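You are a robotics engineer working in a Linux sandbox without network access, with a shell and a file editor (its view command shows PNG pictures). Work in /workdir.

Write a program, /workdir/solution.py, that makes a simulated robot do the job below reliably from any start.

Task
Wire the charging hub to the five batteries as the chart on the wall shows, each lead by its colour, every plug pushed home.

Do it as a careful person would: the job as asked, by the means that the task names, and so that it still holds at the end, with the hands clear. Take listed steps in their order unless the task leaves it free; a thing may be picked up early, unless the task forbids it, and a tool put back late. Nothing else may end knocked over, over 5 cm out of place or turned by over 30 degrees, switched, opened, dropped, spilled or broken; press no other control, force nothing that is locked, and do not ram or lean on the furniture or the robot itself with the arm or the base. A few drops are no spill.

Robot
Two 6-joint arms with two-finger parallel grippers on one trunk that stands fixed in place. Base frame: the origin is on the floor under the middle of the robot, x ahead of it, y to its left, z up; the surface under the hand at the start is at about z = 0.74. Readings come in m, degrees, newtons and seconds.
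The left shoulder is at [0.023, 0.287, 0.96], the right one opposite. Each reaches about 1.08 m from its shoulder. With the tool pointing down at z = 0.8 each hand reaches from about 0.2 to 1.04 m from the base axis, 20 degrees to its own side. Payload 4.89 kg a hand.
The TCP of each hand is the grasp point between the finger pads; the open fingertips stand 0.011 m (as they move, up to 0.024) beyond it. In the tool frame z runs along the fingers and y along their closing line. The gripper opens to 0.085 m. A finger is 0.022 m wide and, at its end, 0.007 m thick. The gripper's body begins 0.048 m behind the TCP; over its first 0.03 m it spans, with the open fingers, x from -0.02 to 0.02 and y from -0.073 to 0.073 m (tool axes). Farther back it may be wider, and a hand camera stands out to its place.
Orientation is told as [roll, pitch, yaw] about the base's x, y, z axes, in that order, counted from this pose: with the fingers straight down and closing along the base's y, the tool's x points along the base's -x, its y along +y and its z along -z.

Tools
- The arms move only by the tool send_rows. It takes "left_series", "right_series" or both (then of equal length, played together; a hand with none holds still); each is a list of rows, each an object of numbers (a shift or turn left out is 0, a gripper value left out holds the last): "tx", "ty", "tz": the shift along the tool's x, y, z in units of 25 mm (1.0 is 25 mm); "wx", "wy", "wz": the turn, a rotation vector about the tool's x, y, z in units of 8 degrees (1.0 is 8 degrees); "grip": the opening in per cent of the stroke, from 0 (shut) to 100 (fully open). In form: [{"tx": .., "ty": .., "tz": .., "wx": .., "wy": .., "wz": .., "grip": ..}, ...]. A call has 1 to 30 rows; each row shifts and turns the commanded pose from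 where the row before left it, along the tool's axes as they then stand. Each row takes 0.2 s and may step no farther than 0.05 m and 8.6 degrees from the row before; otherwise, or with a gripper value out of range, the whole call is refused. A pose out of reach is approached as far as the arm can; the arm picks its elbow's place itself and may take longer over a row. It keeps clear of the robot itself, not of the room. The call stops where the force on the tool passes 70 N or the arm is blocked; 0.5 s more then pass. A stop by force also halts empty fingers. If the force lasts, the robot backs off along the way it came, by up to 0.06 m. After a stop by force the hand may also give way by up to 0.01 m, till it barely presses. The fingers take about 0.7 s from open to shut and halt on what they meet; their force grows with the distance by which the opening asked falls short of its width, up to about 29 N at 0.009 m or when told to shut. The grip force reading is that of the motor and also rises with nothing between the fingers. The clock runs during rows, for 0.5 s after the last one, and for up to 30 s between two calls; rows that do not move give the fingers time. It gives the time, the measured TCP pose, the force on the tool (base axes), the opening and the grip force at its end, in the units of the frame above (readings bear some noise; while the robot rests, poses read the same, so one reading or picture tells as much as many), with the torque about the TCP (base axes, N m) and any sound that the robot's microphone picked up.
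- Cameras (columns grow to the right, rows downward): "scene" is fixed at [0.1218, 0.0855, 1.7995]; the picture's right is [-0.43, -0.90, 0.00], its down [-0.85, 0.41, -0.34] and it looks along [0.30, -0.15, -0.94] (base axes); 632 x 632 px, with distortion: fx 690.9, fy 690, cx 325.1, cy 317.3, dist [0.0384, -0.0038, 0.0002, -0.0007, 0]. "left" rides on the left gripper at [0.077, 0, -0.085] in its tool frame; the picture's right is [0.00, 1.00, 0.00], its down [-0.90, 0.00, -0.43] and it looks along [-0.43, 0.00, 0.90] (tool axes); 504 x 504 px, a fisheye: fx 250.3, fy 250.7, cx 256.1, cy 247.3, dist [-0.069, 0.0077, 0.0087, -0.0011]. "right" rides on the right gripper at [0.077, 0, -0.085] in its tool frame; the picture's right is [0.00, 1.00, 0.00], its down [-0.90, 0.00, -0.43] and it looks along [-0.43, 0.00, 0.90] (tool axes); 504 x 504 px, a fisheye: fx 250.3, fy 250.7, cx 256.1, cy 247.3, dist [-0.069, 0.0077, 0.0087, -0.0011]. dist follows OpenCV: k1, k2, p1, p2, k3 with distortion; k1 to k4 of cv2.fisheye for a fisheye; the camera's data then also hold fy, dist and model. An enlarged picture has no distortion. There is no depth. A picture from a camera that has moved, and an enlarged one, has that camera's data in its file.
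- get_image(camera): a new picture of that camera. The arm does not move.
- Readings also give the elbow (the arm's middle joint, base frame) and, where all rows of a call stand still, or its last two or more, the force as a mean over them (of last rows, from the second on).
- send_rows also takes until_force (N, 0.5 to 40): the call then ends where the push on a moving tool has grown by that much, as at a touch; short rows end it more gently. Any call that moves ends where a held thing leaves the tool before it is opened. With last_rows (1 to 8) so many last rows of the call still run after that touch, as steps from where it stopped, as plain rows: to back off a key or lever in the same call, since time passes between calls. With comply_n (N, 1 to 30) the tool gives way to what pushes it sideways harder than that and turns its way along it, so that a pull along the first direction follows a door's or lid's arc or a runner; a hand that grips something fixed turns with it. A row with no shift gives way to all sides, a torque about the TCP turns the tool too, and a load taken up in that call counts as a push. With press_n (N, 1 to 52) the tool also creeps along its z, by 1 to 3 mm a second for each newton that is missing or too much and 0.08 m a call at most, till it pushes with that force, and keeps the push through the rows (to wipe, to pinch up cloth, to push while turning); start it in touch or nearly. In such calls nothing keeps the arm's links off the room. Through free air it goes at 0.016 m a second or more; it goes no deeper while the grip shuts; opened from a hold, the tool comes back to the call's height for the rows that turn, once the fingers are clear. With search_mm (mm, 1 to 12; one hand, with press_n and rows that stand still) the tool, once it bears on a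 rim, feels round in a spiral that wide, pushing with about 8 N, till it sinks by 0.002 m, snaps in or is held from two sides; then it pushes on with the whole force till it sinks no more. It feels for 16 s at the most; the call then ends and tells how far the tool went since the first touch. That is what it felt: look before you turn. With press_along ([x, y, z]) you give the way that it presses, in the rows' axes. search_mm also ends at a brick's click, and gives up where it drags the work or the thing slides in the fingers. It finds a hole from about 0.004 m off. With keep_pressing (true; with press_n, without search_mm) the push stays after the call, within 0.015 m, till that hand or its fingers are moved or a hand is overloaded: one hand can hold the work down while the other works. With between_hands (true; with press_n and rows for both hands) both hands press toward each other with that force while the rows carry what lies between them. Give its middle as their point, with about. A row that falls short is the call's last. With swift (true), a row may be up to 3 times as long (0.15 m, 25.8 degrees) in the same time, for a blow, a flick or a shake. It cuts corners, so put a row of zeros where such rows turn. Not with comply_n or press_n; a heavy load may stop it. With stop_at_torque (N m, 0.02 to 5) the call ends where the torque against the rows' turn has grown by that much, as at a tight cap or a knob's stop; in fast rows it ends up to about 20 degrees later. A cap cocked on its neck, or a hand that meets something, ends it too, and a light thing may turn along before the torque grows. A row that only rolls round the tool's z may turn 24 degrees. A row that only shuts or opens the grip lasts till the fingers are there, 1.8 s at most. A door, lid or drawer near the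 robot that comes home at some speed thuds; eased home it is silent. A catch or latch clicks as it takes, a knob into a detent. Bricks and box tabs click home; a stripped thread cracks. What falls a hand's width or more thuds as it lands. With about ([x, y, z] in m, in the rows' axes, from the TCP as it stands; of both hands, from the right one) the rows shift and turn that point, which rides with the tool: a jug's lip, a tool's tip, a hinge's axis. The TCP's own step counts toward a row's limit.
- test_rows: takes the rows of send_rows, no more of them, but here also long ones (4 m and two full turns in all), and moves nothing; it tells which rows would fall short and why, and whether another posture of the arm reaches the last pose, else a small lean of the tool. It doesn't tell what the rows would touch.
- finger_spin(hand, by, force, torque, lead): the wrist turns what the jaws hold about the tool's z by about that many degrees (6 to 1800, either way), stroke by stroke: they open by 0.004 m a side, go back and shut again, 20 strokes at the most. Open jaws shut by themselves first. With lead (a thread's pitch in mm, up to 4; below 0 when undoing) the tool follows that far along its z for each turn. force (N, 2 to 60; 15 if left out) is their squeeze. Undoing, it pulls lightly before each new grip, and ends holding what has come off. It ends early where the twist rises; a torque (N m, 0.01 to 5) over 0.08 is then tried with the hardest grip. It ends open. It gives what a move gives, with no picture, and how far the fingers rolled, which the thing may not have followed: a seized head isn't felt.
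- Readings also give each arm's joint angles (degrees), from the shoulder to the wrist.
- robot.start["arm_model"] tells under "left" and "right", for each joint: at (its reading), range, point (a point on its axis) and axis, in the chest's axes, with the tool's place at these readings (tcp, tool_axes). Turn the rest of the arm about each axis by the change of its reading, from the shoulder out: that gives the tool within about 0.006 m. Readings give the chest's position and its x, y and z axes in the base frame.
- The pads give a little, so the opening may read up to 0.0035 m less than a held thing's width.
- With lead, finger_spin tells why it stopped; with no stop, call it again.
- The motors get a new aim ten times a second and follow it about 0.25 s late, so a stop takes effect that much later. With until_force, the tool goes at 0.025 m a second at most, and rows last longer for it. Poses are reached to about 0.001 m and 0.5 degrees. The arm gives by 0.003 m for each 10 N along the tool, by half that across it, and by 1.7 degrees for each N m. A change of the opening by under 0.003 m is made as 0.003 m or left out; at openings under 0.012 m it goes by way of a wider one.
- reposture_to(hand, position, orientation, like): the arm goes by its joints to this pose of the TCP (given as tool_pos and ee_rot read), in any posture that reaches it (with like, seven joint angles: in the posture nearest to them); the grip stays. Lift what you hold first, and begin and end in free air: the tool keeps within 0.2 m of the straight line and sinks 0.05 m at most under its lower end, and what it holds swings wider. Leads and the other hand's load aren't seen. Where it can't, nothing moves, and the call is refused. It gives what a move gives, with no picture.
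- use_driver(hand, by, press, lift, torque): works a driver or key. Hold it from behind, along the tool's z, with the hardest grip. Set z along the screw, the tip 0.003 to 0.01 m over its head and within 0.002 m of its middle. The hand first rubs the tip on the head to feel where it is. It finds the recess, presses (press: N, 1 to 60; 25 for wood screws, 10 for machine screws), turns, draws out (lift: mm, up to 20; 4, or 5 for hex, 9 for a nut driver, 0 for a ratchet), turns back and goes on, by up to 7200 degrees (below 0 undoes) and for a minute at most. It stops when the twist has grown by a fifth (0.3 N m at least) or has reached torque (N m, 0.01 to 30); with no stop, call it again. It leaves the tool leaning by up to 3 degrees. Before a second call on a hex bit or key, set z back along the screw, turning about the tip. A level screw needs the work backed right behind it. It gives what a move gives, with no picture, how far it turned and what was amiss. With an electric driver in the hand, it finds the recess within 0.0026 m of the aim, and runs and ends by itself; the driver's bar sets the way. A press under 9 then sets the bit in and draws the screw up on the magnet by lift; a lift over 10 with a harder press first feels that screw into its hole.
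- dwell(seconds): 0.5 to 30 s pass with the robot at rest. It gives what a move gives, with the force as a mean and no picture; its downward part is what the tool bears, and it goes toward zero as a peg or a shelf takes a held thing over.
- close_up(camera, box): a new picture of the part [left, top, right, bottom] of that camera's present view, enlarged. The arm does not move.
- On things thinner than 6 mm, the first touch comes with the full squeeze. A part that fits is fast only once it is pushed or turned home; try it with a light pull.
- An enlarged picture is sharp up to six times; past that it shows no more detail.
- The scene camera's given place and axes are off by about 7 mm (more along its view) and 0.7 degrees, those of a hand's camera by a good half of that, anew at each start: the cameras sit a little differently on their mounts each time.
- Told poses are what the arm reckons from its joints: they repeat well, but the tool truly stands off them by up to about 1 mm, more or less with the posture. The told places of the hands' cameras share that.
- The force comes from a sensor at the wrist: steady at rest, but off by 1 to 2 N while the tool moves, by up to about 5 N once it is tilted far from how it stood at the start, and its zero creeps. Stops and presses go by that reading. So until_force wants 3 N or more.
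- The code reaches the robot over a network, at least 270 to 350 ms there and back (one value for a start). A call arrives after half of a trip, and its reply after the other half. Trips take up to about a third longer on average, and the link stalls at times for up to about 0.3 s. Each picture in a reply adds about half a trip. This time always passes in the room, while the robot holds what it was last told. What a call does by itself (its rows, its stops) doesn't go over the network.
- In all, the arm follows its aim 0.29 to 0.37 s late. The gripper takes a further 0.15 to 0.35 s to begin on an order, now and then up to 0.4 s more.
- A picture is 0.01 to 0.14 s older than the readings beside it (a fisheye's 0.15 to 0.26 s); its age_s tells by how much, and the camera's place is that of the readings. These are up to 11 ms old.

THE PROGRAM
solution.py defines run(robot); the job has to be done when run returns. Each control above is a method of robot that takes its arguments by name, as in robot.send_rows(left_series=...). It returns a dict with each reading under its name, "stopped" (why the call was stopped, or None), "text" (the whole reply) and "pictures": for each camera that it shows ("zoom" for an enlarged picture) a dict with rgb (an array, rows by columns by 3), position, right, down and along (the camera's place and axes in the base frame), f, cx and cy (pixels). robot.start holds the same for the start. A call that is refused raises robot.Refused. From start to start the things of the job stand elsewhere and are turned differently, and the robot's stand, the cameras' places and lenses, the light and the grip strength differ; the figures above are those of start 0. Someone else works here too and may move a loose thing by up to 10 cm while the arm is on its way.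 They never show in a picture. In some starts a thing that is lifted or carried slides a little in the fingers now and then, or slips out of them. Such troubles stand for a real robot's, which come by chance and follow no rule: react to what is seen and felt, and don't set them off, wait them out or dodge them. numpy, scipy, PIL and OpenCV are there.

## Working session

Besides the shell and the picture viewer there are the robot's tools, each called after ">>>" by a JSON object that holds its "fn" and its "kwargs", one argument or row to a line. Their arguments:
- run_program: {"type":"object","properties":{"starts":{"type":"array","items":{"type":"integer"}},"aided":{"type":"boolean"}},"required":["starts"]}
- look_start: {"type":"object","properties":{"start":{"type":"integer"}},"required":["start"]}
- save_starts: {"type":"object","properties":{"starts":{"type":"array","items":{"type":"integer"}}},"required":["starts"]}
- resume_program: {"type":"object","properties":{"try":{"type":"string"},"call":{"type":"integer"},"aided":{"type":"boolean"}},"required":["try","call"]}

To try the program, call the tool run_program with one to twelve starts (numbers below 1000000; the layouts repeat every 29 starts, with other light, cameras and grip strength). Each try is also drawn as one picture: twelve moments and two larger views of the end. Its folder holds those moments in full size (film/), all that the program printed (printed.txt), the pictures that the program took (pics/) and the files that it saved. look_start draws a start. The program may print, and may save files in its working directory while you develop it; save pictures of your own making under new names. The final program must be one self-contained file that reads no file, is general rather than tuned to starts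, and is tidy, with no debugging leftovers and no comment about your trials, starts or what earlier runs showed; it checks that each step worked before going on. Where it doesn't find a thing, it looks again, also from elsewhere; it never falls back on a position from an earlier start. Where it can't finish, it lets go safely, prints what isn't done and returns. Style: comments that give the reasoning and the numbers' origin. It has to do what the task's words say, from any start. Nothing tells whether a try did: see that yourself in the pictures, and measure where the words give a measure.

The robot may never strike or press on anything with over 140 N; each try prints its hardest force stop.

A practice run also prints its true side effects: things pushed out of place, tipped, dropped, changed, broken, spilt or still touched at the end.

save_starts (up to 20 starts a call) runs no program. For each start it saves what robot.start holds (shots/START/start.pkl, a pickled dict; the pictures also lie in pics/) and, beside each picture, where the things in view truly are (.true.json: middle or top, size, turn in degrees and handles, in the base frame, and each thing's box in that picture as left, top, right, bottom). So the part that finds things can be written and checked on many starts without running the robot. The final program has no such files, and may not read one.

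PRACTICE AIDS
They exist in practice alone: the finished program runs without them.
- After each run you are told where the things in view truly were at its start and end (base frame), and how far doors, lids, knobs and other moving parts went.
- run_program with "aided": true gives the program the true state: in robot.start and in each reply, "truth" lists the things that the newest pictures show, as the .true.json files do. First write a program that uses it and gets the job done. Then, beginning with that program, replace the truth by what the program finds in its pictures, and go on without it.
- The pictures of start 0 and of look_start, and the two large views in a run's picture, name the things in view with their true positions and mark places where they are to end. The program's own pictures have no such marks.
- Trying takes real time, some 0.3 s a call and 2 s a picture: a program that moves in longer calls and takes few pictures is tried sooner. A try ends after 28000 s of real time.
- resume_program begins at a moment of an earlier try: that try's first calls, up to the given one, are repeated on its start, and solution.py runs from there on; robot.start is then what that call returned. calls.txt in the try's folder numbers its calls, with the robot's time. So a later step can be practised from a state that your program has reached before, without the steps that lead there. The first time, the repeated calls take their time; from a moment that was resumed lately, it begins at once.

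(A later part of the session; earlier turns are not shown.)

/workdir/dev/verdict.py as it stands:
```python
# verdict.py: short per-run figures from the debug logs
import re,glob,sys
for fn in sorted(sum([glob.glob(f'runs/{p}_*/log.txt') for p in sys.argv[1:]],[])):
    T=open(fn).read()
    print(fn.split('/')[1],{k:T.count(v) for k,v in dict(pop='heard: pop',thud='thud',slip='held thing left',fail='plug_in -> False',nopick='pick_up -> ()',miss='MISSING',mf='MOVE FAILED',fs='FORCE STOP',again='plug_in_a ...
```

>>> {"fn": "run_program", "kwargs": {
  "starts": [93,97,100,102,107,110,92,88,95,111,106,91],
  "aided": true
}}

```text
start 93: the program ran to its end; ended at 468 s after 274 calls; force stops 0; side effects: none; picture: runs/045_start93/film.png
truly, at the start (base frame, m): red lead middle [0.499, -0.106, 0.742]; red wide plug middle [0.499, 0.168, 0.744], turned 0.0 degrees; red small plug middle [0.498, -0.38, 0.744], turned 180.0 degrees; blue lead middle [0.314, -0.269, 0.742]; blue wide plug middle [0.341, 0.001, 0.744], turned -13.0 degrees; blue small plug middle [0.323, -0.542, 0.744], turned -178.0 degrees; yellow lead middle [0.445, -0.149, 0.742]; yellow wide plug middle [0.459, 0.125, 0.744], turned -3.0 degrees; yellow small plug middle [0.431, -0.422, 0.744], turned 177.0 degrees; green lead middle [0.337, -0.179, 0.744]; green wide plug middle [0.313, 0.085, 0.744], turned -15.0 degrees; green small plug middle [0.348, -0.446, 0.744], turned -177.0 degrees; orange lead middle [0.364, -0.072, 0.742]; orange wide plug middle [0.375, 0.202, 0.744], turned -2.0 degrees; orange small plug middle [0.353, -0.345, 0.744], turned 178.0 degrees
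truly, at the end (base frame, m): red lead middle [0.426, -0.122, 0.752]; red wide plug middle [0.526, 0.071, 0.776], turned -90.0 degrees; red small plug middle [0.525, -0.315, 0.776], turned -90.0 degrees; blue lead middle [0.392, -0.084, 0.755]; blue wide plug middle [0.526, 0.033, 0.776], turned -90.0 degrees; blue small plug middle [0.525, -0.203, 0.775], turned -90.0 degrees; yellow lead middle [0.44, -0.215, 0.753]; yellow wide plug middle [0.527, -0.005, 0.776], turned -90.0 degrees; yellow small plug middle [0.525, -0.427, 0.775], turned -90.0 degrees; green lead middle [0.391, -0.154, 0.754]; green wide plug middle [0.527, -0.043, 0.776], turned -90.0 degrees; green small plug middle [0.525, -0.259, 0.776], turned -90.0 degrees; orange lead middle [0.399, -0.228, 0.754]; orange wide plug middle [0.527, -0.081, 0.776], turned -90.0 degrees; orange small plug middle [0.525, -0.371, 0.776], turned -90.0 degrees
home 10 steps 10 drags 0 tows 0 putdowns 0 asides 0 snaps 10 pops 0 failedmoves 0 real 1332

start 97: the program ran to its end; ended at 628 s after 475 calls; force stops 0; side effects: ch blue lead is still touched; picture: runs/045_start97/film.png
truly, at the start (base frame, m): red lead middle [0.362, -0.108, 0.743]; red wide plug middle [0.325, 0.163, 0.744], turned 8.0 degrees; red small plug middle [0.4, -0.377, 0.744], turned -172.0 degrees; blue lead middle [0.259, -0.28, 0.742]; blue wide plug middle [0.225, -0.013, 0.744], turned -3.0 degrees; blue small plug middle [0.299, -0.546, 0.744], turned -174.0 degrees; yellow lead middle [0.367, -0.188, 0.742]; yellow wide plug middle [0.356, 0.086, 0.744], turned 3.0 degrees; yellow small plug middle [0.378, -0.46, 0.744], turned -178.0 degrees; green lead middle [0.274, -0.2, 0.743]; green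 wide plug middle [0.29, 0.072, 0.745], turned 5.0 degrees; green small plug middle [0.246, -0.472, 0.744], turned 175.0 degrees; orange lead middle [0.289, -0.037, 0.743]; orange wide plug middle [0.319, 0.236, 0.744], turned -8.0 degrees; orange small plug middle [0.271, -0.309, 0.747], turned -178.0 degrees
truly, at the end (base frame, m): red lead middle [0.325, -0.121, 0.754]; red wide plug middle [0.427, 0.071, 0.776], turned -90.0 degrees; red small plug middle [0.425, -0.315, 0.776], turned -90.0 degrees; blue lead middle [0.233, -0.195, 0.748]; blue wide plug middle [0.184, 0.007, 0.744], turned -9.0 degrees; blue small plug middle [0.425, -0.203, 0.776], turned -90.0 degrees; yellow lead middle [0.344, -0.216, 0.752]; yellow wide plug middle [0.426, -0.005, 0.776], turned -90.0 degrees; yellow small plug middle [0.425, -0.427, 0.776], turned -90.0 degrees; green lead middle [0.295, -0.152, 0.754]; green wide plug middle [0.427, -0.043, 0.776], turned -90.0 degrees; green small plug middle [0.425, -0.259, 0.776], turned -90.0 degrees; orange lead middle [0.315, -0.227, 0.754]; orange wide plug middle [0.427, -0.081, 0.776], turned -90.0 degrees; orange small plug middle [0.425, -0.371, 0.776], turned -90.0 degrees
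home 9 steps 41 drags 0 tows 1 putdowns 2 asides 1 snaps 9 pops 0 failedmoves 0 real 2060
Stopped early: some plugs could not be found, gripped or pushed home.
Not done: the blue lead's wide plug is not home in its port.

start 100: the program ran to its end; ended at 735 s after 412 calls; force stops 0; side effects: none; picture: runs/045_start100/film.png
truly, at the start (base frame, m): red lead middle [0.354, -0.028, 0.742]; red wide plug middle [0.346, 0.247, 0.744], turned 2.0 degrees; red small plug middle [0.361, -0.301, 0.744], turned -178.0 degrees; blue lead middle [0.3, -0.249, 0.742]; blue wide plug middle [0.248, 0.019, 0.745], turned 23.0 degrees; blue small plug middle [0.336, -0.52, 0.744], turned -173.0 degrees; yellow lead middle [0.424, -0.118, 0.742]; yellow wide plug middle [0.422, 0.157, 0.744], turned 0.0 degrees; yellow small plug middle [0.427, -0.391, 0.744], turned -180.0 degrees; green lead middle [0.31, -0.135, 0.743]; green wide plug middle [0.269, 0.136, 0.745], turned 8.0 degrees; green small plug middle [0.351, -0.405, 0.744], turned -172.0 degrees; orange lead middle [0.272, -0.024, 0.742]; orange wide plug middle [0.286, 0.25, 0.744], turned -3.0 degrees; orange small plug middle [0.257, -0.297, 0.744], turned 177.0 degrees
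truly, at the end (base frame, m): red lead middle [0.376, -0.122, 0.752]; red wide plug middle [0.476, 0.071, 0.776], turned -90.0 degrees; red small plug middle [0.475, -0.315, 0.776], turned -90.0 degrees; blue lead middle [0.344, -0.09, 0.753]; blue wide plug middle [0.476, 0.033, 0.776], turned -90.0 degrees; blue small plug middle [0.475, -0.203, 0.776], turned -90.0 degrees; yellow lead middle [0.388, -0.217, 0.753]; yellow wide plug middle [0.477, -0.005, 0.776], turned -90.0 degrees; yellow small plug middle [0.475, -0.427, 0.776], turned -90.0 degrees; green lead middle [0.341, -0.16, 0.755]; green wide plug middle [0.477, -0.043, 0.776], turned -90.0 degrees; green small plug middle [0.475, -0.259, 0.776], turned -90.0 degrees; orange lead middle [0.349, -0.23, 0.755]; orange wide plug middle [0.477, -0.081, 0.776], turned -90.0 degrees; orange small plug middle [0.475, -0.371, 0.776], turned -90.0 degrees
home 10 steps 14 drags 0 tows 2 putdowns 4 asides 3 snaps 12 pops 2 failedmoves 1 real 1964
   [call 322 t 576.1] STOPPED stopped in row 3 (left hand): the held thing left the tool; the commanded pose is now the measured one

start 102: the program ran to its end; ended at 475 s after 278 calls; force stops 0; side effects: none; picture: runs/045_start102/film.png
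truly, at the start (base frame, m): red lead middle [0.41, 0.095, 0.742]; red wide plug middle [0.431, 0.369, 0.744], turned -4.0 degrees; red small plug middle [0.39, -0.177, 0.744], turned 176.0 degrees; blue lead middle [0.308, 0.129, 0.742]; blue wide plug middle [0.363, 0.397, 0.744], turned -10.0 degrees; blue small plug middle [0.266, -0.135, 0.744], turned -170.0 degrees; yellow lead middle [0.444, -0.055, 0.742]; yellow wide plug middle [0.434, 0.219, 0.744], turned 2.0 degrees; yellow small plug middle [0.454, -0.328, 0.744], turned -178.0 degrees; green lead middle [0.338, -0.001, 0.743]; green wide plug middle [0.326, 0.274, 0.745], turned 3.0 degrees; green small plug middle [0.344, -0.274, 0.744], turned -179.0 degrees; orange lead middle [0.28, 0.049, 0.743]; orange wide plug middle [0.304, 0.305, 0.744], turned -23.0 degrees; orange small plug middle [0.299, -0.204, 0.744], turned 157.0 degrees
truly, at the end (base frame, m): red lead middle [0.375, 0.08, 0.754]; red wide plug middle [0.477, 0.271, 0.776], turned -90.0 degrees; red small plug middle [0.475, -0.115, 0.776], turned -90.0 degrees; blue lead middle [0.344, 0.11, 0.754]; blue wide plug middle [0.477, 0.233, 0.776], turned -90.0 degrees; blue small plug middle [0.475, -0.003, 0.776], turned -90.0 degrees; yellow lead middle [0.392, -0.016, 0.753]; yellow wide plug middle [0.476, 0.195, 0.776], turned -90.0 degrees; yellow small plug middle [0.475, -0.227, 0.776], turned -90.0 degrees; green lead middle [0.352, 0.013, 0.754]; green wide plug middle [0.477, 0.157, 0.776], turned -90.0 degrees; green small plug middle [0.475, -0.059, 0.776], turned -90.0 degrees; orange lead middle [0.349, -0.024, 0.754]; orange wide plug middle [0.476, 0.119, 0.776], turned -90.0 degrees; orange small plug middle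 [0.475, -0.171, 0.776], turned -90.0 degrees
home 10 steps 16 drags 0 tows 0 putdowns 1 asides 1 snaps 10 pops 0 failedmoves 0 real 1401

start 107: the program ran to its end; ended at 434 s after 256 calls; force stops 0; side effects: none; picture: runs/045_start107/film.png
truly, at the start (base frame, m): red lead middle [0.368, 0.091, 0.742]; red wide plug middle [0.358, 0.364, 0.744], turned 3.0 degrees; red small plug middle [0.333, -0.174, 0.744], turned 159.0 degrees; blue lead middle [0.267, -0.037, 0.742]; blue wide plug middle [0.267, 0.237, 0.744], turned 0.0 degrees; blue small plug middle [0.268, -0.311, 0.744], turned -180.0 degrees; yellow lead middle [0.421, -0.064, 0.743]; yellow wide plug middle [0.41, 0.193, 0.744], turned -25.0 degrees; yellow small plug middle [0.418, -0.327, 0.744], turned 169.0 degrees; green lead middle [0.421, 0.016, 0.742]; green wide plug middle [0.452, 0.289, 0.744], turned -7.0 degrees; green small plug middle [0.39, -0.255, 0.744], turned 173.0 degrees; orange lead middle [0.31, 0.084, 0.742]; orange wide plug middle [0.305, 0.358, 0.744], turned 1.0 degrees; orange small plug middle [0.302, -0.189, 0.744], turned 173.0 degrees
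truly, at the end (base frame, m): red lead middle [0.375, 0.028, 0.753]; red wide plug middle [0.477, 0.221, 0.776], turned -90.0 degrees; red small plug middle [0.475, -0.165, 0.776], turned -90.0 degrees; blue lead middle [0.343, 0.064, 0.755]; blue wide plug middle [0.477, 0.183, 0.776], turned -90.0 degrees; blue small plug middle [0.475, -0.053, 0.776], turned -90.0 degrees; yellow lead middle [0.392, -0.065, 0.755]; yellow wide plug middle [0.477, 0.145, 0.776], turned -90.0 degrees; yellow small plug middle [0.475, -0.277, 0.776], turned -90.0 degrees; green lead middle [0.349, -0.02, 0.756]; green wide plug middle [0.476, 0.107, 0.776], turned -90.0 degrees; green small plug middle [0.475, -0.109, 0.776], turned -90.0 degrees; orange lead middle [0.35, -0.08, 0.754]; orange wide plug middle [0.477, 0.069, 0.776], turned -90.0 degrees; orange small plug middle [0.475, -0.221, 0.776], turned -90.0 degrees
home 10 steps 10 drags 0 tows 0 putdowns 1 asides 1 snaps 10 pops 0 failedmoves 0 real 1287

start 110: the program ran to its end; ended at 561 s after 312 calls; force stops 0; side effects: none; picture: runs/045_start110/film.png
truly, at the start (base frame, m): red lead middle [0.413, -0.169, 0.742]; red wide plug middle [0.422, 0.105, 0.744], turned -2.0 degrees; red small plug middle [0.404, -0.442, 0.744], turned 178.0 degrees; blue lead middle [0.222, -0.16, 0.742]; blue wide plug middle [0.23, 0.114, 0.744], turned -3.0 degrees; blue small plug middle [0.215, -0.433, 0.744], turned 178.0 degrees; yellow lead middle [0.371, -0.038, 0.742]; yellow wide plug middle [0.392, 0.236, 0.744], turned -4.0 degrees; yellow small plug middle [0.35, -0.31, 0.744], turned 176.0 degrees; green lead middle [0.313, -0.196, 0.743]; green wide plug middle [0.247, 0.066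, 0.745], turned 29.0 degrees; green small plug middle [0.337, -0.468, 0.744], turned -176.0 degrees; orange lead middle [0.291, -0.02, 0.742]; orange wide plug middle [0.324, 0.252, 0.744], turned -7.0 degrees; orange small plug middle [0.259, -0.291, 0.744], turned 173.0 degrees
truly, at the end (base frame, m): red lead middle [0.327, -0.073, 0.752]; red wide plug middle [0.426, 0.121, 0.776], turned -90.0 degrees; red small plug middle [0.425, -0.265, 0.776], turned -90.0 degrees; blue lead middle [0.292, -0.031, 0.756]; blue wide plug middle [0.427, 0.083, 0.776], turned -90.0 degrees; blue small plug middle [0.425, -0.153, 0.776], turned -90.0 degrees; yellow lead middle [0.343, -0.165, 0.754]; yellow wide plug middle [0.427, 0.045, 0.776], turned -90.0 degrees; yellow small plug middle [0.425, -0.377, 0.776], turned -90.0 degrees; green lead middle [0.293, -0.115, 0.754]; green wide plug middle [0.427, 0.007, 0.776], turned -90.0 degrees; green small plug middle [0.425, -0.209, 0.776], turned -90.0 degrees; orange lead middle [0.299, -0.178, 0.755]; orange wide plug middle [0.427, -0.031, 0.776], turned -90.0 degrees; orange small plug middle [0.425, -0.321, 0.776], turned -90.0 degrees
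home 10 steps 18 drags 2 tows 1 putdowns 0 asides 0 snaps 10 pops 0 failedmoves 0 real 1516
   [call 57 t 88.9] STOPPED stopped in row 1 (left hand): the held thing left the tool; the commanded pose is now the measured one
   [call 236 t 433.0] STOPPED stopped in row 1 (right hand): the held thing left the tool; the commanded pose is now the measured one

start 92: the program ran to its end; ended at 760 s after 407 calls; force stops 0; side effects: none; picture: runs/045_start92/film.png
truly, at the start (base frame, m): red lead middle [0.529, -0.169, 0.743]; red wide plug middle [0.506, 0.104, 0.746], turned 10.0 degrees; red small plug middle [0.533, -0.442, 0.744], turned 178.0 degrees; blue lead middle [0.312, -0.053, 0.742]; blue wide plug middle [0.316, 0.221, 0.744], turned -1.0 degrees; blue small plug middle [0.308, -0.327, 0.744], turned 179.0 degrees; yellow lead middle [0.523, -0.053, 0.742]; yellow wide plug middle [0.529, 0.219, 0.744], turned -7.0 degrees; yellow small plug middle [0.521, -0.323, 0.744], turned -174.0 degrees; green lead middle [0.431, -0.222, 0.742]; green wide plug middle [0.394, 0.05, 0.744], turned 8.0 degrees; green small plug middle [0.468, -0.492, 0.744], turned -172.0 degrees; orange lead middle [0.361, -0.148, 0.742]; orange wide plug middle [0.346, 0.126, 0.744], turned 3.0 degrees; orange small plug middle [0.376, -0.421, 0.744], turned -177.0 degrees
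truly, at the end (base frame, m): red lead middle [0.433, -0.074, 0.755]; red wide plug middle [0.526, 0.121, 0.776], turned -90.0 degrees; red small plug middle [0.525, -0.265, 0.776], turned -90.0 degrees; blue lead middle [0.393, -0.035, 0.755]; blue wide plug middle [0.526, 0.083, 0.776], turned -90.0 degrees; blue small plug middle [0.525, -0.153, 0.776], turned -90.0 degrees; yellow lead middle [0.44, -0.163, 0.753]; yellow wide plug middle [0.526, 0.045, 0.776], turned -90.0 degrees; yellow small plug middle [0.525, -0.377, 0.776], turned -90.0 degrees; green lead middle [0.42, -0.152, 0.755]; green wide plug middle [0.526, 0.007, 0.776], turned -90.0 degrees; green small plug middle [0.525, -0.209, 0.776], turned -90.0 degrees; orange lead middle [0.4, -0.18, 0.754]; orange wide plug middle [0.526, -0.031, 0.776], turned -90.0 degrees; orange small plug middle [0.525, -0.321, 0.776], turned -90.0 degrees
home 10 steps 18 drags 2 tows 1 putdowns 6 asides 6 snaps 10 pops 0 failedmoves 0 real 1921

start 88: the program ran to its end; ended at 473 s after 276 calls; force stops 0; side effects: none; picture: runs/045_start88/film.png
truly, at the start (base frame, m): red lead middle [0.486, -0.007, 0.742]; red wide plug middle [0.48, 0.267, 0.744], turned 0.0 degrees; red small plug middle [0.495, -0.28, 0.746], turned -180.0 degrees; blue lead middle [0.401, -0.236, 0.743]; blue wide plug middle [0.417, 0.034, 0.744], turned -12.0 degrees; blue small plug middle [0.419, -0.508, 0.744], turned -178.0 degrees; yellow lead middle [0.528, -0.14, 0.743]; yellow wide plug middle [0.563, 0.131, 0.744], turned -8.0 degrees; yellow small plug middle [0.472, -0.407, 0.744], turned 161.0 degrees; green lead middle [0.519, -0.208, 0.743]; green wide plug middle [0.528, 0.065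, 0.744], turned -1.0 degrees; green small plug middle [0.481, -0.477, 0.744], turned 169.0 degrees; orange lead middle [0.378, 0.011, 0.742]; orange wide plug middle [0.357, 0.28, 0.744], turned 4.0 degrees; orange small plug middle [0.42, -0.254, 0.744], turned 178.0 degrees
truly, at the end (base frame, m): red lead middle [0.474, -0.068, 0.759]; red wide plug middle [0.577, 0.121, 0.776], turned -90.0 degrees; red small plug middle [0.575, -0.265, 0.776], turned -90.0 degrees; blue lead middle [0.443, -0.029, 0.755]; blue wide plug middle [0.577, 0.083, 0.776], turned -90.0 degrees; blue small plug middle [0.575, -0.153, 0.776], turned -90.0 degrees; yellow lead middle [0.493, -0.166, 0.752]; yellow wide plug middle [0.576, 0.045, 0.776], turned -90.0 degrees; yellow small plug middle [0.575, -0.377, 0.776], turned -90.0 degrees; green lead middle [0.452, -0.13, 0.755]; green wide plug middle [0.576, 0.007, 0.776], turned -90.0 degrees; green small plug middle [0.575, -0.209, 0.776], turned -90.0 degrees; orange lead middle [0.451, -0.164, 0.758]; orange wide plug middle [0.577, -0.031, 0.776], turned -90.0 degrees; orange small plug middle [0.575, -0.321, 0.776], turned -90.0 degrees
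home 10 steps 10 drags 1 tows 0 putdowns 1 asides 1 snaps 10 pops 0 failedmoves 0 real 1444

start 95: the program ran to its end; ended at 583 s after 339 calls; force stops 0; side effects: none; picture: runs/045_start95/film.png
truly, at the start (base frame, m): red lead middle [0.401, 0.193, 0.742]; red wide plug middle [0.402, 0.467, 0.744], turned 0.0 degrees; red small plug middle [0.401, -0.08, 0.744], turned 180.0 degrees; blue lead middle [0.208, 0.01, 0.742]; blue wide plug middle [0.208, 0.285, 0.744], turned 0.0 degrees; blue small plug middle [0.208, -0.263, 0.744], turned -180.0 degrees; yellow lead middle [0.423, 0.027, 0.742]; yellow wide plug middle [0.418, 0.301, 0.744], turned 1.0 degrees; yellow small plug middle [0.428, -0.246, 0.744], turned -179.0 degrees; green lead middle [0.339, 0.058, 0.742]; green wide plug middle [0.358, 0.332, 0.744], turned -4.0 degrees; green small plug middle [0.319, -0.214, 0.744], turned 176.0 degrees; orange lead middle [0.321, 0.131, 0.742]; orange wide plug middle [0.327, 0.405, 0.744], turned -1.0 degrees; orange small plug middle [0.314, -0.142, 0.744], turned 179.0 degrees
truly, at the end (base frame, m): red lead middle [0.326, 0.077, 0.752]; red wide plug middle [0.427, 0.271, 0.776], turned -90.0 degrees; red small plug middle [0.425, -0.115, 0.776], turned -90.0 degrees; blue lead middle [0.293, 0.113, 0.755]; blue wide plug middle [0.426, 0.233, 0.776], turned -90.0 degrees; blue small plug middle [0.425, -0.003, 0.776], turned -90.0 degrees; yellow lead middle [0.342, -0.015, 0.755]; yellow wide plug middle [0.427, 0.195, 0.776], turned -90.0 degrees; yellow small plug middle [0.425, -0.227, 0.776], turned -90.0 degrees; green lead middle [0.293, 0.041, 0.752]; green wide plug middle [0.427, 0.157, 0.776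], turned -90.0 degrees; green small plug middle [0.425, -0.059, 0.776], turned -90.0 degrees; orange lead middle [0.3, -0.028, 0.753]; orange wide plug middle [0.427, 0.119, 0.776], turned -90.0 degrees; orange small plug middle [0.425, -0.171, 0.775], turned -90.0 degrees
home 10 steps 17 drags 2 tows 0 putdowns 2 asides 2 snaps 10 pops 0 failedmoves 0 real 1674

start 111: the program ran to its end; ended at 475 s after 283 calls; force stops 0; side effects: none; picture: runs/045_start111/film.png
truly, at the start (base frame, m): red lead middle [0.496, 0.036, 0.742]; red wide plug middle [0.496, 0.311, 0.744], turned -5.0 degrees; red small plug middle [0.501, -0.237, 0.744], turned -177.0 degrees; blue lead middle [0.338, -0.042, 0.742]; blue wide plug middle [0.316, 0.232, 0.744], turned 4.0 degrees; blue small plug middle [0.359, -0.314, 0.744], turned -176.0 degrees; yellow lead middle [0.459, -0.022, 0.743]; yellow wide plug middle [0.506, 0.247, 0.745], turned -16.0 degrees; yellow small plug middle [0.452, -0.29, 0.744], turned -166.0 degrees; green lead middle [0.449, -0.036, 0.742]; green wide plug middle [0.402, 0.234, 0.744], turned 10.0 degrees; green small plug middle [0.496, -0.305, 0.744], turned -170.0 degrees; orange lead middle [0.393, 0.142, 0.742]; orange wide plug middle [0.371, 0.415, 0.744], turned 5.0 degrees; orange small plug middle [0.416, -0.131, 0.744], turned -175.0 degrees
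truly, at the end (base frame, m): red lead middle [0.425, 0.029, 0.752]; red wide plug middle [0.527, 0.221, 0.776], turned -90.0 degrees; red small plug middle [0.525, -0.165, 0.776], turned -90.0 degrees; blue lead middle [0.393, 0.064, 0.755]; blue wide plug middle [0.527, 0.183, 0.776], turned -90.0 degrees; blue small plug middle [0.525, -0.053, 0.776], turned -90.0 degrees; yellow lead middle [0.439, -0.066, 0.757]; yellow wide plug middle [0.527, 0.145, 0.776], turned -90.0 degrees; yellow small plug middle [0.525, -0.277, 0.776], turned -90.0 degrees; green lead middle [0.403, -0.034, 0.753]; green wide plug middle [0.526, 0.107, 0.776], turned -90.0 degrees; green small plug middle [0.525, -0.109, 0.776], turned -90.0 degrees; orange lead middle [0.402, -0.089, 0.754]; orange wide plug middle [0.527, 0.069, 0.776], turned -90.0 degrees; orange small plug middle [0.525, -0.221, 0.776], turned -90.0 degrees
home 10 steps 14 drags 0 tows 0 putdowns 2 asides 2 snaps 10 pops 0 failedmoves 0 real 1457

start 106: the program ran to its end; ended at 554 s after 318 calls; force stops 0; side effects: none; picture: runs/045_start106/film.png
truly, at the start (base frame, m): red lead middle [0.416, 0.021, 0.742]; red wide plug middle [0.422, 0.296, 0.744], turned -1.0 degrees; red small plug middle [0.411, -0.252, 0.744], turned 180.0 degrees; blue lead middle [0.325, -0.126, 0.742]; blue wide plug middle [0.318, 0.148, 0.744], turned 2.0 degrees; blue small plug middle [0.333, -0.399, 0.744], turned -178.0 degrees; yellow lead middle [0.472, -0.128, 0.742]; yellow wide plug middle [0.476, 0.146, 0.745], turned 6.0 degrees; yellow small plug middle [0.461, -0.401, 0.744], turned 178.0 degrees; green lead middle [0.51, 0.003, 0.743]; green wide plug middle [0.5, 0.277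, 0.744], turned 2.0 degrees; green small plug middle [0.519, -0.27, 0.744], turned -178.0 degrees; orange lead middle [0.477, 0.084, 0.742]; orange wide plug middle [0.533, 0.351, 0.744], turned -11.0 degrees; orange small plug middle [0.437, -0.184, 0.744], turned -178.0 degrees
truly, at the end (base frame, m): red lead middle [0.429, -0.032, 0.755]; red wide plug middle [0.526, 0.171, 0.776], turned -90.0 degrees; red small plug middle [0.525, -0.215, 0.776], turned -90.0 degrees; blue lead middle [0.393, 0.014, 0.754]; blue wide plug middle [0.527, 0.133, 0.776], turned -90.0 degrees; blue small plug middle [0.525, -0.103, 0.775], turned -90.0 degrees; yellow lead middle [0.443, -0.116, 0.752]; yellow wide plug middle [0.527, 0.095, 0.776], turned -90.0 degrees; yellow small plug middle [0.525, -0.327, 0.776], turned -90.0 degrees; green lead middle [0.415, -0.101, 0.754]; green wide plug middle [0.526, 0.057, 0.776], turned -90.0 degrees; green small plug middle [0.525, -0.159, 0.776], turned -90.0 degrees; orange lead middle [0.42, -0.096, 0.756]; orange wide plug middle [0.527, 0.019, 0.776], turned -90.0 degrees; orange small plug middle [0.525, -0.271, 0.776], turned -90.0 degrees
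home 10 steps 16 drags 1 tows 0 putdowns 3 asides 3 snaps 10 pops 0 failedmoves 0 real 1590

start 91: the program ran to its end; ended at 535 s after 312 calls; force stops 0; side effects: none; picture: runs/045_start91/film.png
truly, at the start (base frame, m): red lead middle [0.563, 0.052, 0.742]; red wide plug middle [0.577, 0.326, 0.744], turned -5.0 degrees; red small plug middle [0.542, -0.221, 0.744], turned 177.0 degrees; blue lead middle [0.5, -0.195, 0.742]; blue wide plug middle [0.537, 0.077, 0.745], turned -7.0 degrees; blue small plug middle [0.454, -0.464, 0.744], turned 170.0 degrees; yellow lead middle [0.521, -0.053, 0.743]; yellow wide plug middle [0.505, 0.22, 0.744], turned 1.0 degrees; yellow small plug middle [0.536, -0.325, 0.744], turned -179.0 degrees; green lead middle [0.511, -0.06, 0.744]; green wide plug middle [0.53, 0.212, 0.744], turned -6.0 degrees; green small plug middle [0.481, -0.329, 0.747], turned -180.0 degrees; orange lead middle [0.425, -0.002, 0.742]; orange wide plug middle [0.428, 0.272, 0.744], turned 0.0 degrees; orange small plug middle [0.423, -0.276, 0.744], turned 180.0 degrees
truly, at the end (base frame, m): red lead middle [0.482, -0.032, 0.754]; red wide plug middle [0.576, 0.171, 0.776], turned -90.0 degrees; red small plug middle [0.575, -0.215, 0.776], turned -90.0 degrees; blue lead middle [0.48, -0.038, 0.757]; blue wide plug middle [0.576, 0.133, 0.776], turned -90.0 degrees; blue small plug middle [0.575, -0.103, 0.776], turned -90.0 degrees; yellow lead middle [0.488, -0.107, 0.758]; yellow wide plug middle [0.576, 0.095, 0.776], turned -90.0 degrees; yellow small plug middle [0.575, -0.327, 0.776], turned -90.0 degrees; green lead middle [0.448, -0.081, 0.754]; green wide plug middle [0.576, 0.057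, 0.776], turned -90.0 degrees; green small plug middle [0.575, -0.159, 0.776], turned -90.0 degrees; orange lead middle [0.449, -0.128, 0.755]; orange wide plug middle [0.577, 0.019, 0.776], turned -90.0 degrees; orange small plug middle [0.575, -0.271, 0.776], turned -90.0 degrees
home 10 steps 18 drags 1 tows 1 putdowns 1 asides 1 snaps 10 pops 0 failedmoves 0 real 1687
```

```bash
cd /workdir; python dev/verdict.py 045; grep -v "^ *[0-9]* *[0-9.]* .*tip \[\|light ->\|fit v\|heard: snap\|next_lead\|port " runs/045_start97/log.txt | cut -c1-210 | sed 's/  */ /g' | head -120
```

```text
045_start100 {'pop': 2, 'slip': 1, 'fail': 1, 'mf': 1, 'again': 2}
045_start102 {'nopick': 2}
045_start106 {'nopick': 1}
045_start107 {}
045_start110 {'slip': 2, 'nopick': 1}
045_start111 {'nopick': 1}
045_start88 {}
045_start91 {'nopick': 2}
045_start92 {'nopick': 2}
045_start93 {}
045_start95 {'again': 1}
045_start97 {'nopick': 25, 'miss': 2, 'hid': 1}
 23 23.6 find_ports -> None ([ 0.4413 0.0712 0.7759 0.4419 -0.0808 0.7759], [ 0.4427 -0.2037 0.7753 0.4415 -0.4277 0.7753]) ([-0.0002 0.0006 -0.0005 -0.0065 0.0115 -0.0046], [ 0.0039 0.0038 -0.0031
 31 35.7 find_chart -> None bA b2 gB g4 oD o5 rC r1 yE y3 
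 34 39.6 survey v022 real 134 rW(-118,162,99) rS(-42,-379,-81) oW(-123,234,81) oS(-170,-310,-87) yW(-86,85,93) yS(-64,-462,-87) gW(-152,71,96) gS(-196,-473,-96) bW(-216,-15,87) bS(-143,-548,-84) 
 34 39.6 pick_up (<yellow wide [356.1 85. 745.6] a[93. 0. 0.]>, <yellow small [ 378.2 -461.6 745.6] a[-87. 0. -0.]>)
 37 47.4 loose v023_examine <yellow wide [356.3 87.6 744. ] a[93.2 -0. -0.5]> 0.8900 err [0.3 1.1 0. ] true yaw 93.0000 tilt 90 (0.7400, 0.7490)
 40 53.8 touch_down -> 0.0001 left <[356.6 81.6 763.6] [93.2 0. 0. ]>
 42 57.2 close -> 0.0168 28.5000 z 0.4000
 45 62.4 loose v024_examine <yellow small [ 378.8 -462.4 744. ] a[-88.2 -0. 0.3]> 0.8800 err [ 0.8 -0.4 0. ] true yaw -88.0000 tilt 90 (0.7400, 0.7490)
 48 69.0 touch_down -> 0.0005 right <[ 378.6 -456.4 763.6] [-88.2 0. 0. ]>
 50 72.0 close -> 0.0128 28.3000 z 0.6000
 51 76.7 joint True <[379.7 -4.7 864.7] [ 0.2 0.1 -0. ]> [-0.2 0.2 -0.3] 0.0172 <[ 381.2 -345.1 863.8] [-0.2 -0.3 -0.2]> [ 0.1 -0.8 -0.2] 0.0132
 51 76.7 pick_up -> ((left, <yellow wide [ 6.8 0. -20. ] a[-0. -0. -0.3]>, <yellow wide [356.3 87.6 744. ] a[93.2 -0. -0.5]>), (right, <yellow small [ 5.3 0. -20.2] a[-0. -0. 0.3]>, <yellow sm
 51 76.7 plug_in left <yellow wide [ 6.8 0. -20. ] a[-0. -0. -0.3]>
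 53 79.1 carry -> True <[398.7 -5. 795.8] [0.2 0. 0.3]>
 61 94.6 plug_in -> True
 61 94.6 plug_in right <yellow small [ 5.3 0. -20.2] a[-0. -0. 0.3]>
 64 103.8 carry -> True <[ 403.3 -427.5 795.4] [-0.3 0. -0.3]>
 72 118.8 plug_in -> True
 75 120.8 survey v028 real 411 rW(-117,157,96) rS(-43,-381,-72) oW(-123,234,81) oS(-170,-310,-87) gW(-152,71,96) gS(-196,-473,-96) bW(-216,-15,87) bS(-143,-548,-84) 
 75 120.8 pick_up (<red wide [324.8 156.9 745.6] a[96. 0. 0.]>, <red small [ 399.2 -381.1 745.6] a[-72. 0. -0.]>)
 78 127.0 loose v029_examine <red wide [325.2 158.8 744. ] a[95.5 -0.1 0.2]> 0.9000 err [0.3 0.3 0. ] true yaw 95.0000 tilt 90 (0.7400, 0.7490)
 81 133.0 touch_down -> 0.0036 left <[325.8 152.8 763.6] [95.5 0. 0. ]>
 84 137.3 close -> 0.0168 29.1000 z 3.9000
 87 141.2 loose v030_examine <red small [ 400.5 -380.9 744. ] a[-70.6 0.8 0.5]> 0.8700 err [ 0.8 -0. -0. ] true yaw -70.0000 tilt 90 (0.7400, 0.7490)
 90 147.4 touch_down -> 0.0001 right <[ 393.5 -377. 766.7] [-70.6 13. 0. ]>
 92 150.8 close -> 0.0136 29.2000 z 3.1000
 93 155.4 joint True <[380.4 71. 864.7] [ 0.1 0.1 -0.4]> [-1.1 0.2 -0.2] 0.0172 <[ 381. -271.2 864.5] [-0.1 6.3 -0.3]> [-0.2 -0.7 0.4] 0.0136
 93 155.4 pick_up -> ((left, <red wide [ 6.1 -0. -23.5] a[ 0. -0.1 0.2]>, <red wide [325.2 158.8 744. ] a[95.5 -0.1 0.2]>), (right, <red small [ 5.5 -0. -23.1] a[ 0.1 -6.1 0.6]>, <red small [ 400.5 
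 93 155.4 plug_in left <red wide [ 6.1 -0. -23.5] a[ 0. -0.1 0.2]>
 95 157.7 carry -> True <[399.3 71. 799.4] [ 0.2 0.1 -0.2]>
 103 173.5 plug_in -> True
 103 173.5 plug_in right <red small [ 5.5 -0. -23.1] a[ 0.1 -6.1 0.6]>
 106 181.2 carry -> True <[ 403.8 -317.9 798.2] [-0.4 6.1 -0.6]>
 113 194.9 plug_in -> True
 116 197.1 survey v034 real 677 oW(-123,235,84) oS(-170,-309,-90) gW(-152,72,96) gS(-196,-473,-96) bW(-216,-15,87) bS(-143,-548,-84) 
 116 197.1 pick_up (<orange small [ 271.4 -309.4 745.6] a[-90. 0. -0.]>, <orange wide [319.1 234.8 745.6] a[84. 0. 0.]>)
 119 203.0 loose v035_examine <orange small [ 271.2 -311.7 744.1] a[-88.5 0.9 -5.5]> 0.8800 err [ 0.2 -1.7 -2.7] true yaw -89.0000 tilt 86 (0.7400, 0.7540)
 119 203.0 pick_up -> ()
 122 207.9 survey v037 real 702 oW(-123,235,84) oS(-170,-309,-87) gW(-152,72,96) gS(-196,-474,-96) bW(-216,-15,87) bS(-143,-548,-84) 
 122 207.9 move_aside <orange small [ 271.7 -309.4 745.6] a[-87. 0. -0.]>
 125 214.8 loose v038_examine <orange small [ 271. -311.9 744.1] a[-88.7 1. -6.4]> 0.8100 err [-0.1 -1.9 -2.7] true yaw -89.0000 tilt 86 (0.7400, 0.7540)
 128 219.9 loose v039_examine <orange small [ 271.6 -310.1 744.1] a[-87.3 0.6 1.7]> 0.7300 err [ 0.5 -0.1 -3. ] true yaw -89.0000 tilt 86 (0.7400, 0.7540)
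 131 226.6 loose v040_examine <orange small [ 271.4 -312.1 744.1] a[-88.6 1. -4.4]> 0.8800 err [ 0.4 -2.1 -2.8] true yaw -89.0000 tilt 86 (0.7400, 0.7540)
 134 231.6 loose v041_examine <orange small [ 271.4 -310.3 744.1] a[-87.3 0.6 1.8]> 0.7300 err [ 0.3 -0.3 -3. ] true yaw -89.0000 tilt 86 (0.7400, 0.7540)
 134 231.6 move_aside -> False
 134 231.6 drag_out <orange small [ 271.7 -309.4 745.6] a[-87. 0. -0.]>
 134 231.6 drag_out -> False
 134 231.6 tow <orange small [ 271.7 -309.4 745.6] a[-87. 0. -0.]>
 141 245.8 touch_down -> 0.0004 right <[ 270.9 -224.3 763.6] [-95. 0. 0.]>
 142 247.4 close -> 0.0036 3.2000 z 0.5000
 146 256.9 tow -> True
 149 260.1 survey v044 real 855 oW(-115,284,99) oS(-180,-213,-63) gW(-130,137,63) gS(-189,-382,-96) bW(-232,-10,87) bS(-143,-548,-87) 
 149 260.1 pick_up (<orange small [ 261.4 -213.1 745.6] a[-63. 0. -0.]>, <orange wide [326.9 283.7 745.6] a[99. 0. 0.]>)
 152 265.9 loose v045_examine <orange small [ 262. -214.7 744.1] a[-63.6 -0. -0.4]> 0.8800 err [0.1 0.1 0.1] true yaw -63.0000 tilt 90 (0.7400, 0.7490)
 155 271.9 touch_down -> 0.0039 right <[ 259.3 -209.4 763.6] [-63.6 0. 0. ]>
 158 276.3 close -> 0.0128 28.8000 z 4.3000
 161 281.0 loose v046_examine <orange wide [327. 286.7 744. ] a[100.8 0. -0.3]> 0.8900 err [0.1 0.2 0. ] true yaw 101.0000 tilt 90 (0.7400, 0.7490)
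 164 287.4 touch_down -> 0.0003 left <[328.1 280.8 763.6] [100.8 0. 0. ]>
 166 290.6 close -> 0.0168 28.8000 z 0.6000
 167 295.4 joint True <[ 380.3 -372. 864.4] [ 0. 0.2 -0. ]> [-0.4 0.2 0.2] 0.0132 <[380.4 -31.7 864.8] [0.2 0.1 0.7]> [ 0. 0.6 -0.6] 0.0172
 167 295.4 pick_up -> ((right, <orange small [ 6.7 0. -23.8] a[-0. -0. -0.]>, <orange small [ 262. -214.7 744.1] a[-63.6 -0. -0.4]>), (left, <orange wide [ 5.7 0. -20.2] a[-0. -0. -0.3]>, <orang
 167 295.4 plug_in right <orange small [ 6.7 0. -23.8] a[-0. -0. -0.]>
 169 297.8 carry -> True <[ 402.1 -371.5 799. ] [-0.3 0. 0. ]>
 177 311.9 plug_in -> True
 177 311.9 plug_in left <orange wide [ 5.7 0. -20.2] a[-0. -0. -0.3]>
 180 315.9 carry -> True <[400.1 -81. 796.1] [0.2 0. 0.3]>
 188 330.8 plug_in -> True
 191 333.2 survey v050 real 1062 gW(-130,140,57) gS(-187,-384,-99) bW(-249,-11,102) bS(-143,-547,-87) 
 191 333.2 pick_up (<green wide [311.5 140.4 745.6] a[57. 0. 0.]>, <green small [ 254.6 -383.7 745.6] a[-99. 0. -0.]>)
 194 338.3 loose v051_examine <green wide [312.5 142.2 744. ] a[57.7 0.1 -0.8]> 0.8900 err [0.2 0.8 0. ] true yaw 58.0000 tilt 90 (0.7400, 0.7490)
 197 344.8 touch_down -> 0.0004 left <[309.3 137.1 763.6] [57.7 0. 0. ]>
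 199 348.0 close -> 0.0168 28.5000 z 0.7000
 202 352.6 loose v052_examine <green small [ 254.4 -384.6 744. ] a[-98.7 -0.6 1. ]> 0.8700 err [ 0.7 -0.6 -0.1] true yaw -98.0000 tilt 90 (0.7400, 0.7490)
 205 358.8 touch_down -> 0.0003 right <[ 259.8 -372.3 768. ] [-98.7 -8. 27. ]>
 207 362.1 close -> 0.0136 28.8000 z 4.9000
 208 366.0 joint False <[347.2 2.3 864.1] [19.4 -0.3 0.8]> [-0.5 0. -0.5] 0.0168 <[ 331.2 -354.6 864.2] [-40.4 -5.4 26.7]> [ 0.9 -0.9 -1.2] 0.0132
 208 366.0 put_down right <green small [ 0.5 0. -28.1] a[ -0.2 3.7 -26.2]> <green small [ 254.4 -384.6 744. ] a[-98.7 -0.6 1. ]>
 211 375.5 carry -> True <[ 327.4 -402.4 787.1] [-92.7 -0.1 26.2]>
 214 382.1 put_down -> None
 214 382.1 pick_up -> ((left, <green wide [ 6.1 -0. -20.3] a[ 0. 0.1 -1. ]>, <green wide [312.5 142.2 744. ] a[57.7 0.1 -0.8]>))
 214 382.1 plug_in left <green wide [ 6.1 -0. -20.3] a[ 0. 0.1 -1. ]>
 216 384.9 carry -> True <[399.3 -42.9 796. ] [ 0.2 -0.1 1. ]>
 224 399.7 plug_in -> True
 227 403.7 survey v055 real 1283 gS(-113,-410,-60) bW(-255,-14,93) bS(-143,-547,-87) 
 227 403.7 pick_up (<green small [ 329.3 -409.9 745.6] a[-60. 0. -0.]>)
 230 408.6 loose v056_examine <green small [ 329.8 -411.3 744. ] a[-60.4 -0.3 -4.4]> 0.8800 err [ 0.8 -1.6 -1.9] true yaw -60.0000 tilt 83 (0.7390, 0.7540)
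 230 408.6 pick_up -> ()
 233 412.4 survey v058 real 1300 gS(-113,-410,-60) bW(-255,-14,93) bS(-143,-547,-87) 
 233 412.4 move_aside <green small [ 329.2 -409.9 745.6] a[-60. 0. -0.]>
 236 417.4 loose v059_examine <green small [ 329.9 -410.4 744.1] a[-60.4 -0. -0.7]> 0.8900 err [ 0.9 -0.7 -1.9] true yaw -60.0000 tilt 83 (0.7390, 0.7540)
 239 423.3 touch_down -> -0.0001 right <[ 332.2 -414.4 767.9] [-60.4 0. -20. ]>
 241 426.3 close -> 0.0128 28.3000 z 4.3000
 242 429.0 put_down right <green small [ 3.1 0. -24.2] a[-0. -0.1 19.3]> <green small [ 329.9 -410.4 744.1] a[-60.4 -0. -0.7]>
 245 441.1 carry -> True <[ 356.3 -480.3 785.9] [-95.9 0. -19.3]>
 248 447.7 put_down -> None
 248 447.7 move_aside -> True
 251 451.7 survey v061 real 1429 gS(-107,-450,-69) bW(-255,-14,93) bS(-143,-547,-87) 
 251 451.7 pick_up (<green small [ 334.9 -450.4 745.6] a[-69. 0. -0.]>)
 254 456.8 loose v062_examine <green small [ 335.9 -451.2 744. ] a[-67.6 -0.3 -2.8]> 0.8700 err [ 0.1 -1.4 -1.9] true yaw -67.0000 tilt 85 (0.7390, 0.7530)
 257 463.0 touch_down -> 0.0004 right <[ 336. -444.7 765.5] [-67.6 -7.2 0. ]>
 259 466.1 close -> 0.0132 29.1000 z 2.3000
 260 468.0 pick_up -> ((right, <green small [ 6.3 -0.1 -22. ] a[ 0.4 3.4 -2.6]>, <green small [ 335.9 -451.2 744. ] a[-67.6 -0.3 -2.8]>))
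 260 468.0 plug_in right <green small [ 6.3 -0.1 -22. ] a[ 0.4 3.4 -2.6]>
 262 472.1 carry -> True <[ 402.1 -258.1 796.5] [-0.6 -3.4 2.6]>
 270 487.3 plug_in -> True
 273 489.5 survey v065 real 1528 bW(-255,-14,96) bS(-143,-547,-87) 
 273 489.5 pick_up (<blue wide [186.6 -14.1 745.6] a[96. 0. 0.]>, <blue small [ 298.8 -547.4 745.6] a[-87. 0. -0.]>)
 274 489.5 NO REACH left <[190.9 -19.7 766.5] [96. 10. 0.]> (row 7 (row 7: the arm would meet the robot's body; short by 0.043 m and 0.0 degrees; no clear posture reaches the last pose from here))
 275 489.5 NO REACH left <[190.7 -22.5 767.9] [96. 8. 14.]> (row 7 (row 7: the arm would meet the robot's body; short by 0.039 m and 0.0 degrees; no clear posture reaches the last pose from here))
 276 489.5 NO REACH left <[191.1 -26. 768.3] [96. 8. 27.]> (row 7 (row 7: the arm would meet the robot's body; short by 0.027 m and 0.0 degrees; no clear posture reaches the last pose from here))
 276 489.5 pick_up -> ()
 278 489.5 survey v067 real 1534 bW(-255,-14,96) bS(-143,-547,-87) 
 278 489.5 move_aside <blue wide [186.7 -14.2 745.6] a[96. 0. 0.]>
 280 495.6 NO REACH right <[188.8 -17.7 767.9] [121. 0. 20.]> (row 8 (row 8: the arm would meet the robot's body; short by 0.044 m and 0.0 degrees; no clear posture reaches the last pose from here))
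 281 495.6 NO REACH right <[190.2 -20. 767.9] [121. 0. 30.]> (row 8 (row 8: the arm would meet the robot's body; short by 0.039 m and 0.0 degrees; no clear posture reaches the last pose from here))
 282 495.6 NO REACH right <[188.9 -7.7 767.9] [ 71. 0. -30.]> (row 7 (row 7: the arm would meet the robot's body; short by 0.042 m and 0.0 degrees; no clear posture reaches the last pose from here))
 283 495.6 NO REACH right <[189.9 -4.7 767.1] [ 71. 0. -40.]> (row 7 (row 7: the arm would meet the robot's body; short by 0.038 m and 0.0 degrees; no clear posture reaches the last pose from here))
 284 495.6 NO REACH right <[191.1 -1.2 765.5] [ 71. 0. -50.]> (row 7 (row 7: the arm would meet the robot's body; short by 0.031 m and 0.0 degrees; no clear posture reaches the last pose from here))
 284 495.6 move_aside -> False
 284 495.6 drag_out <blue wide [186.7 -14.2 745.6] a[96. 0. 0.]>
```

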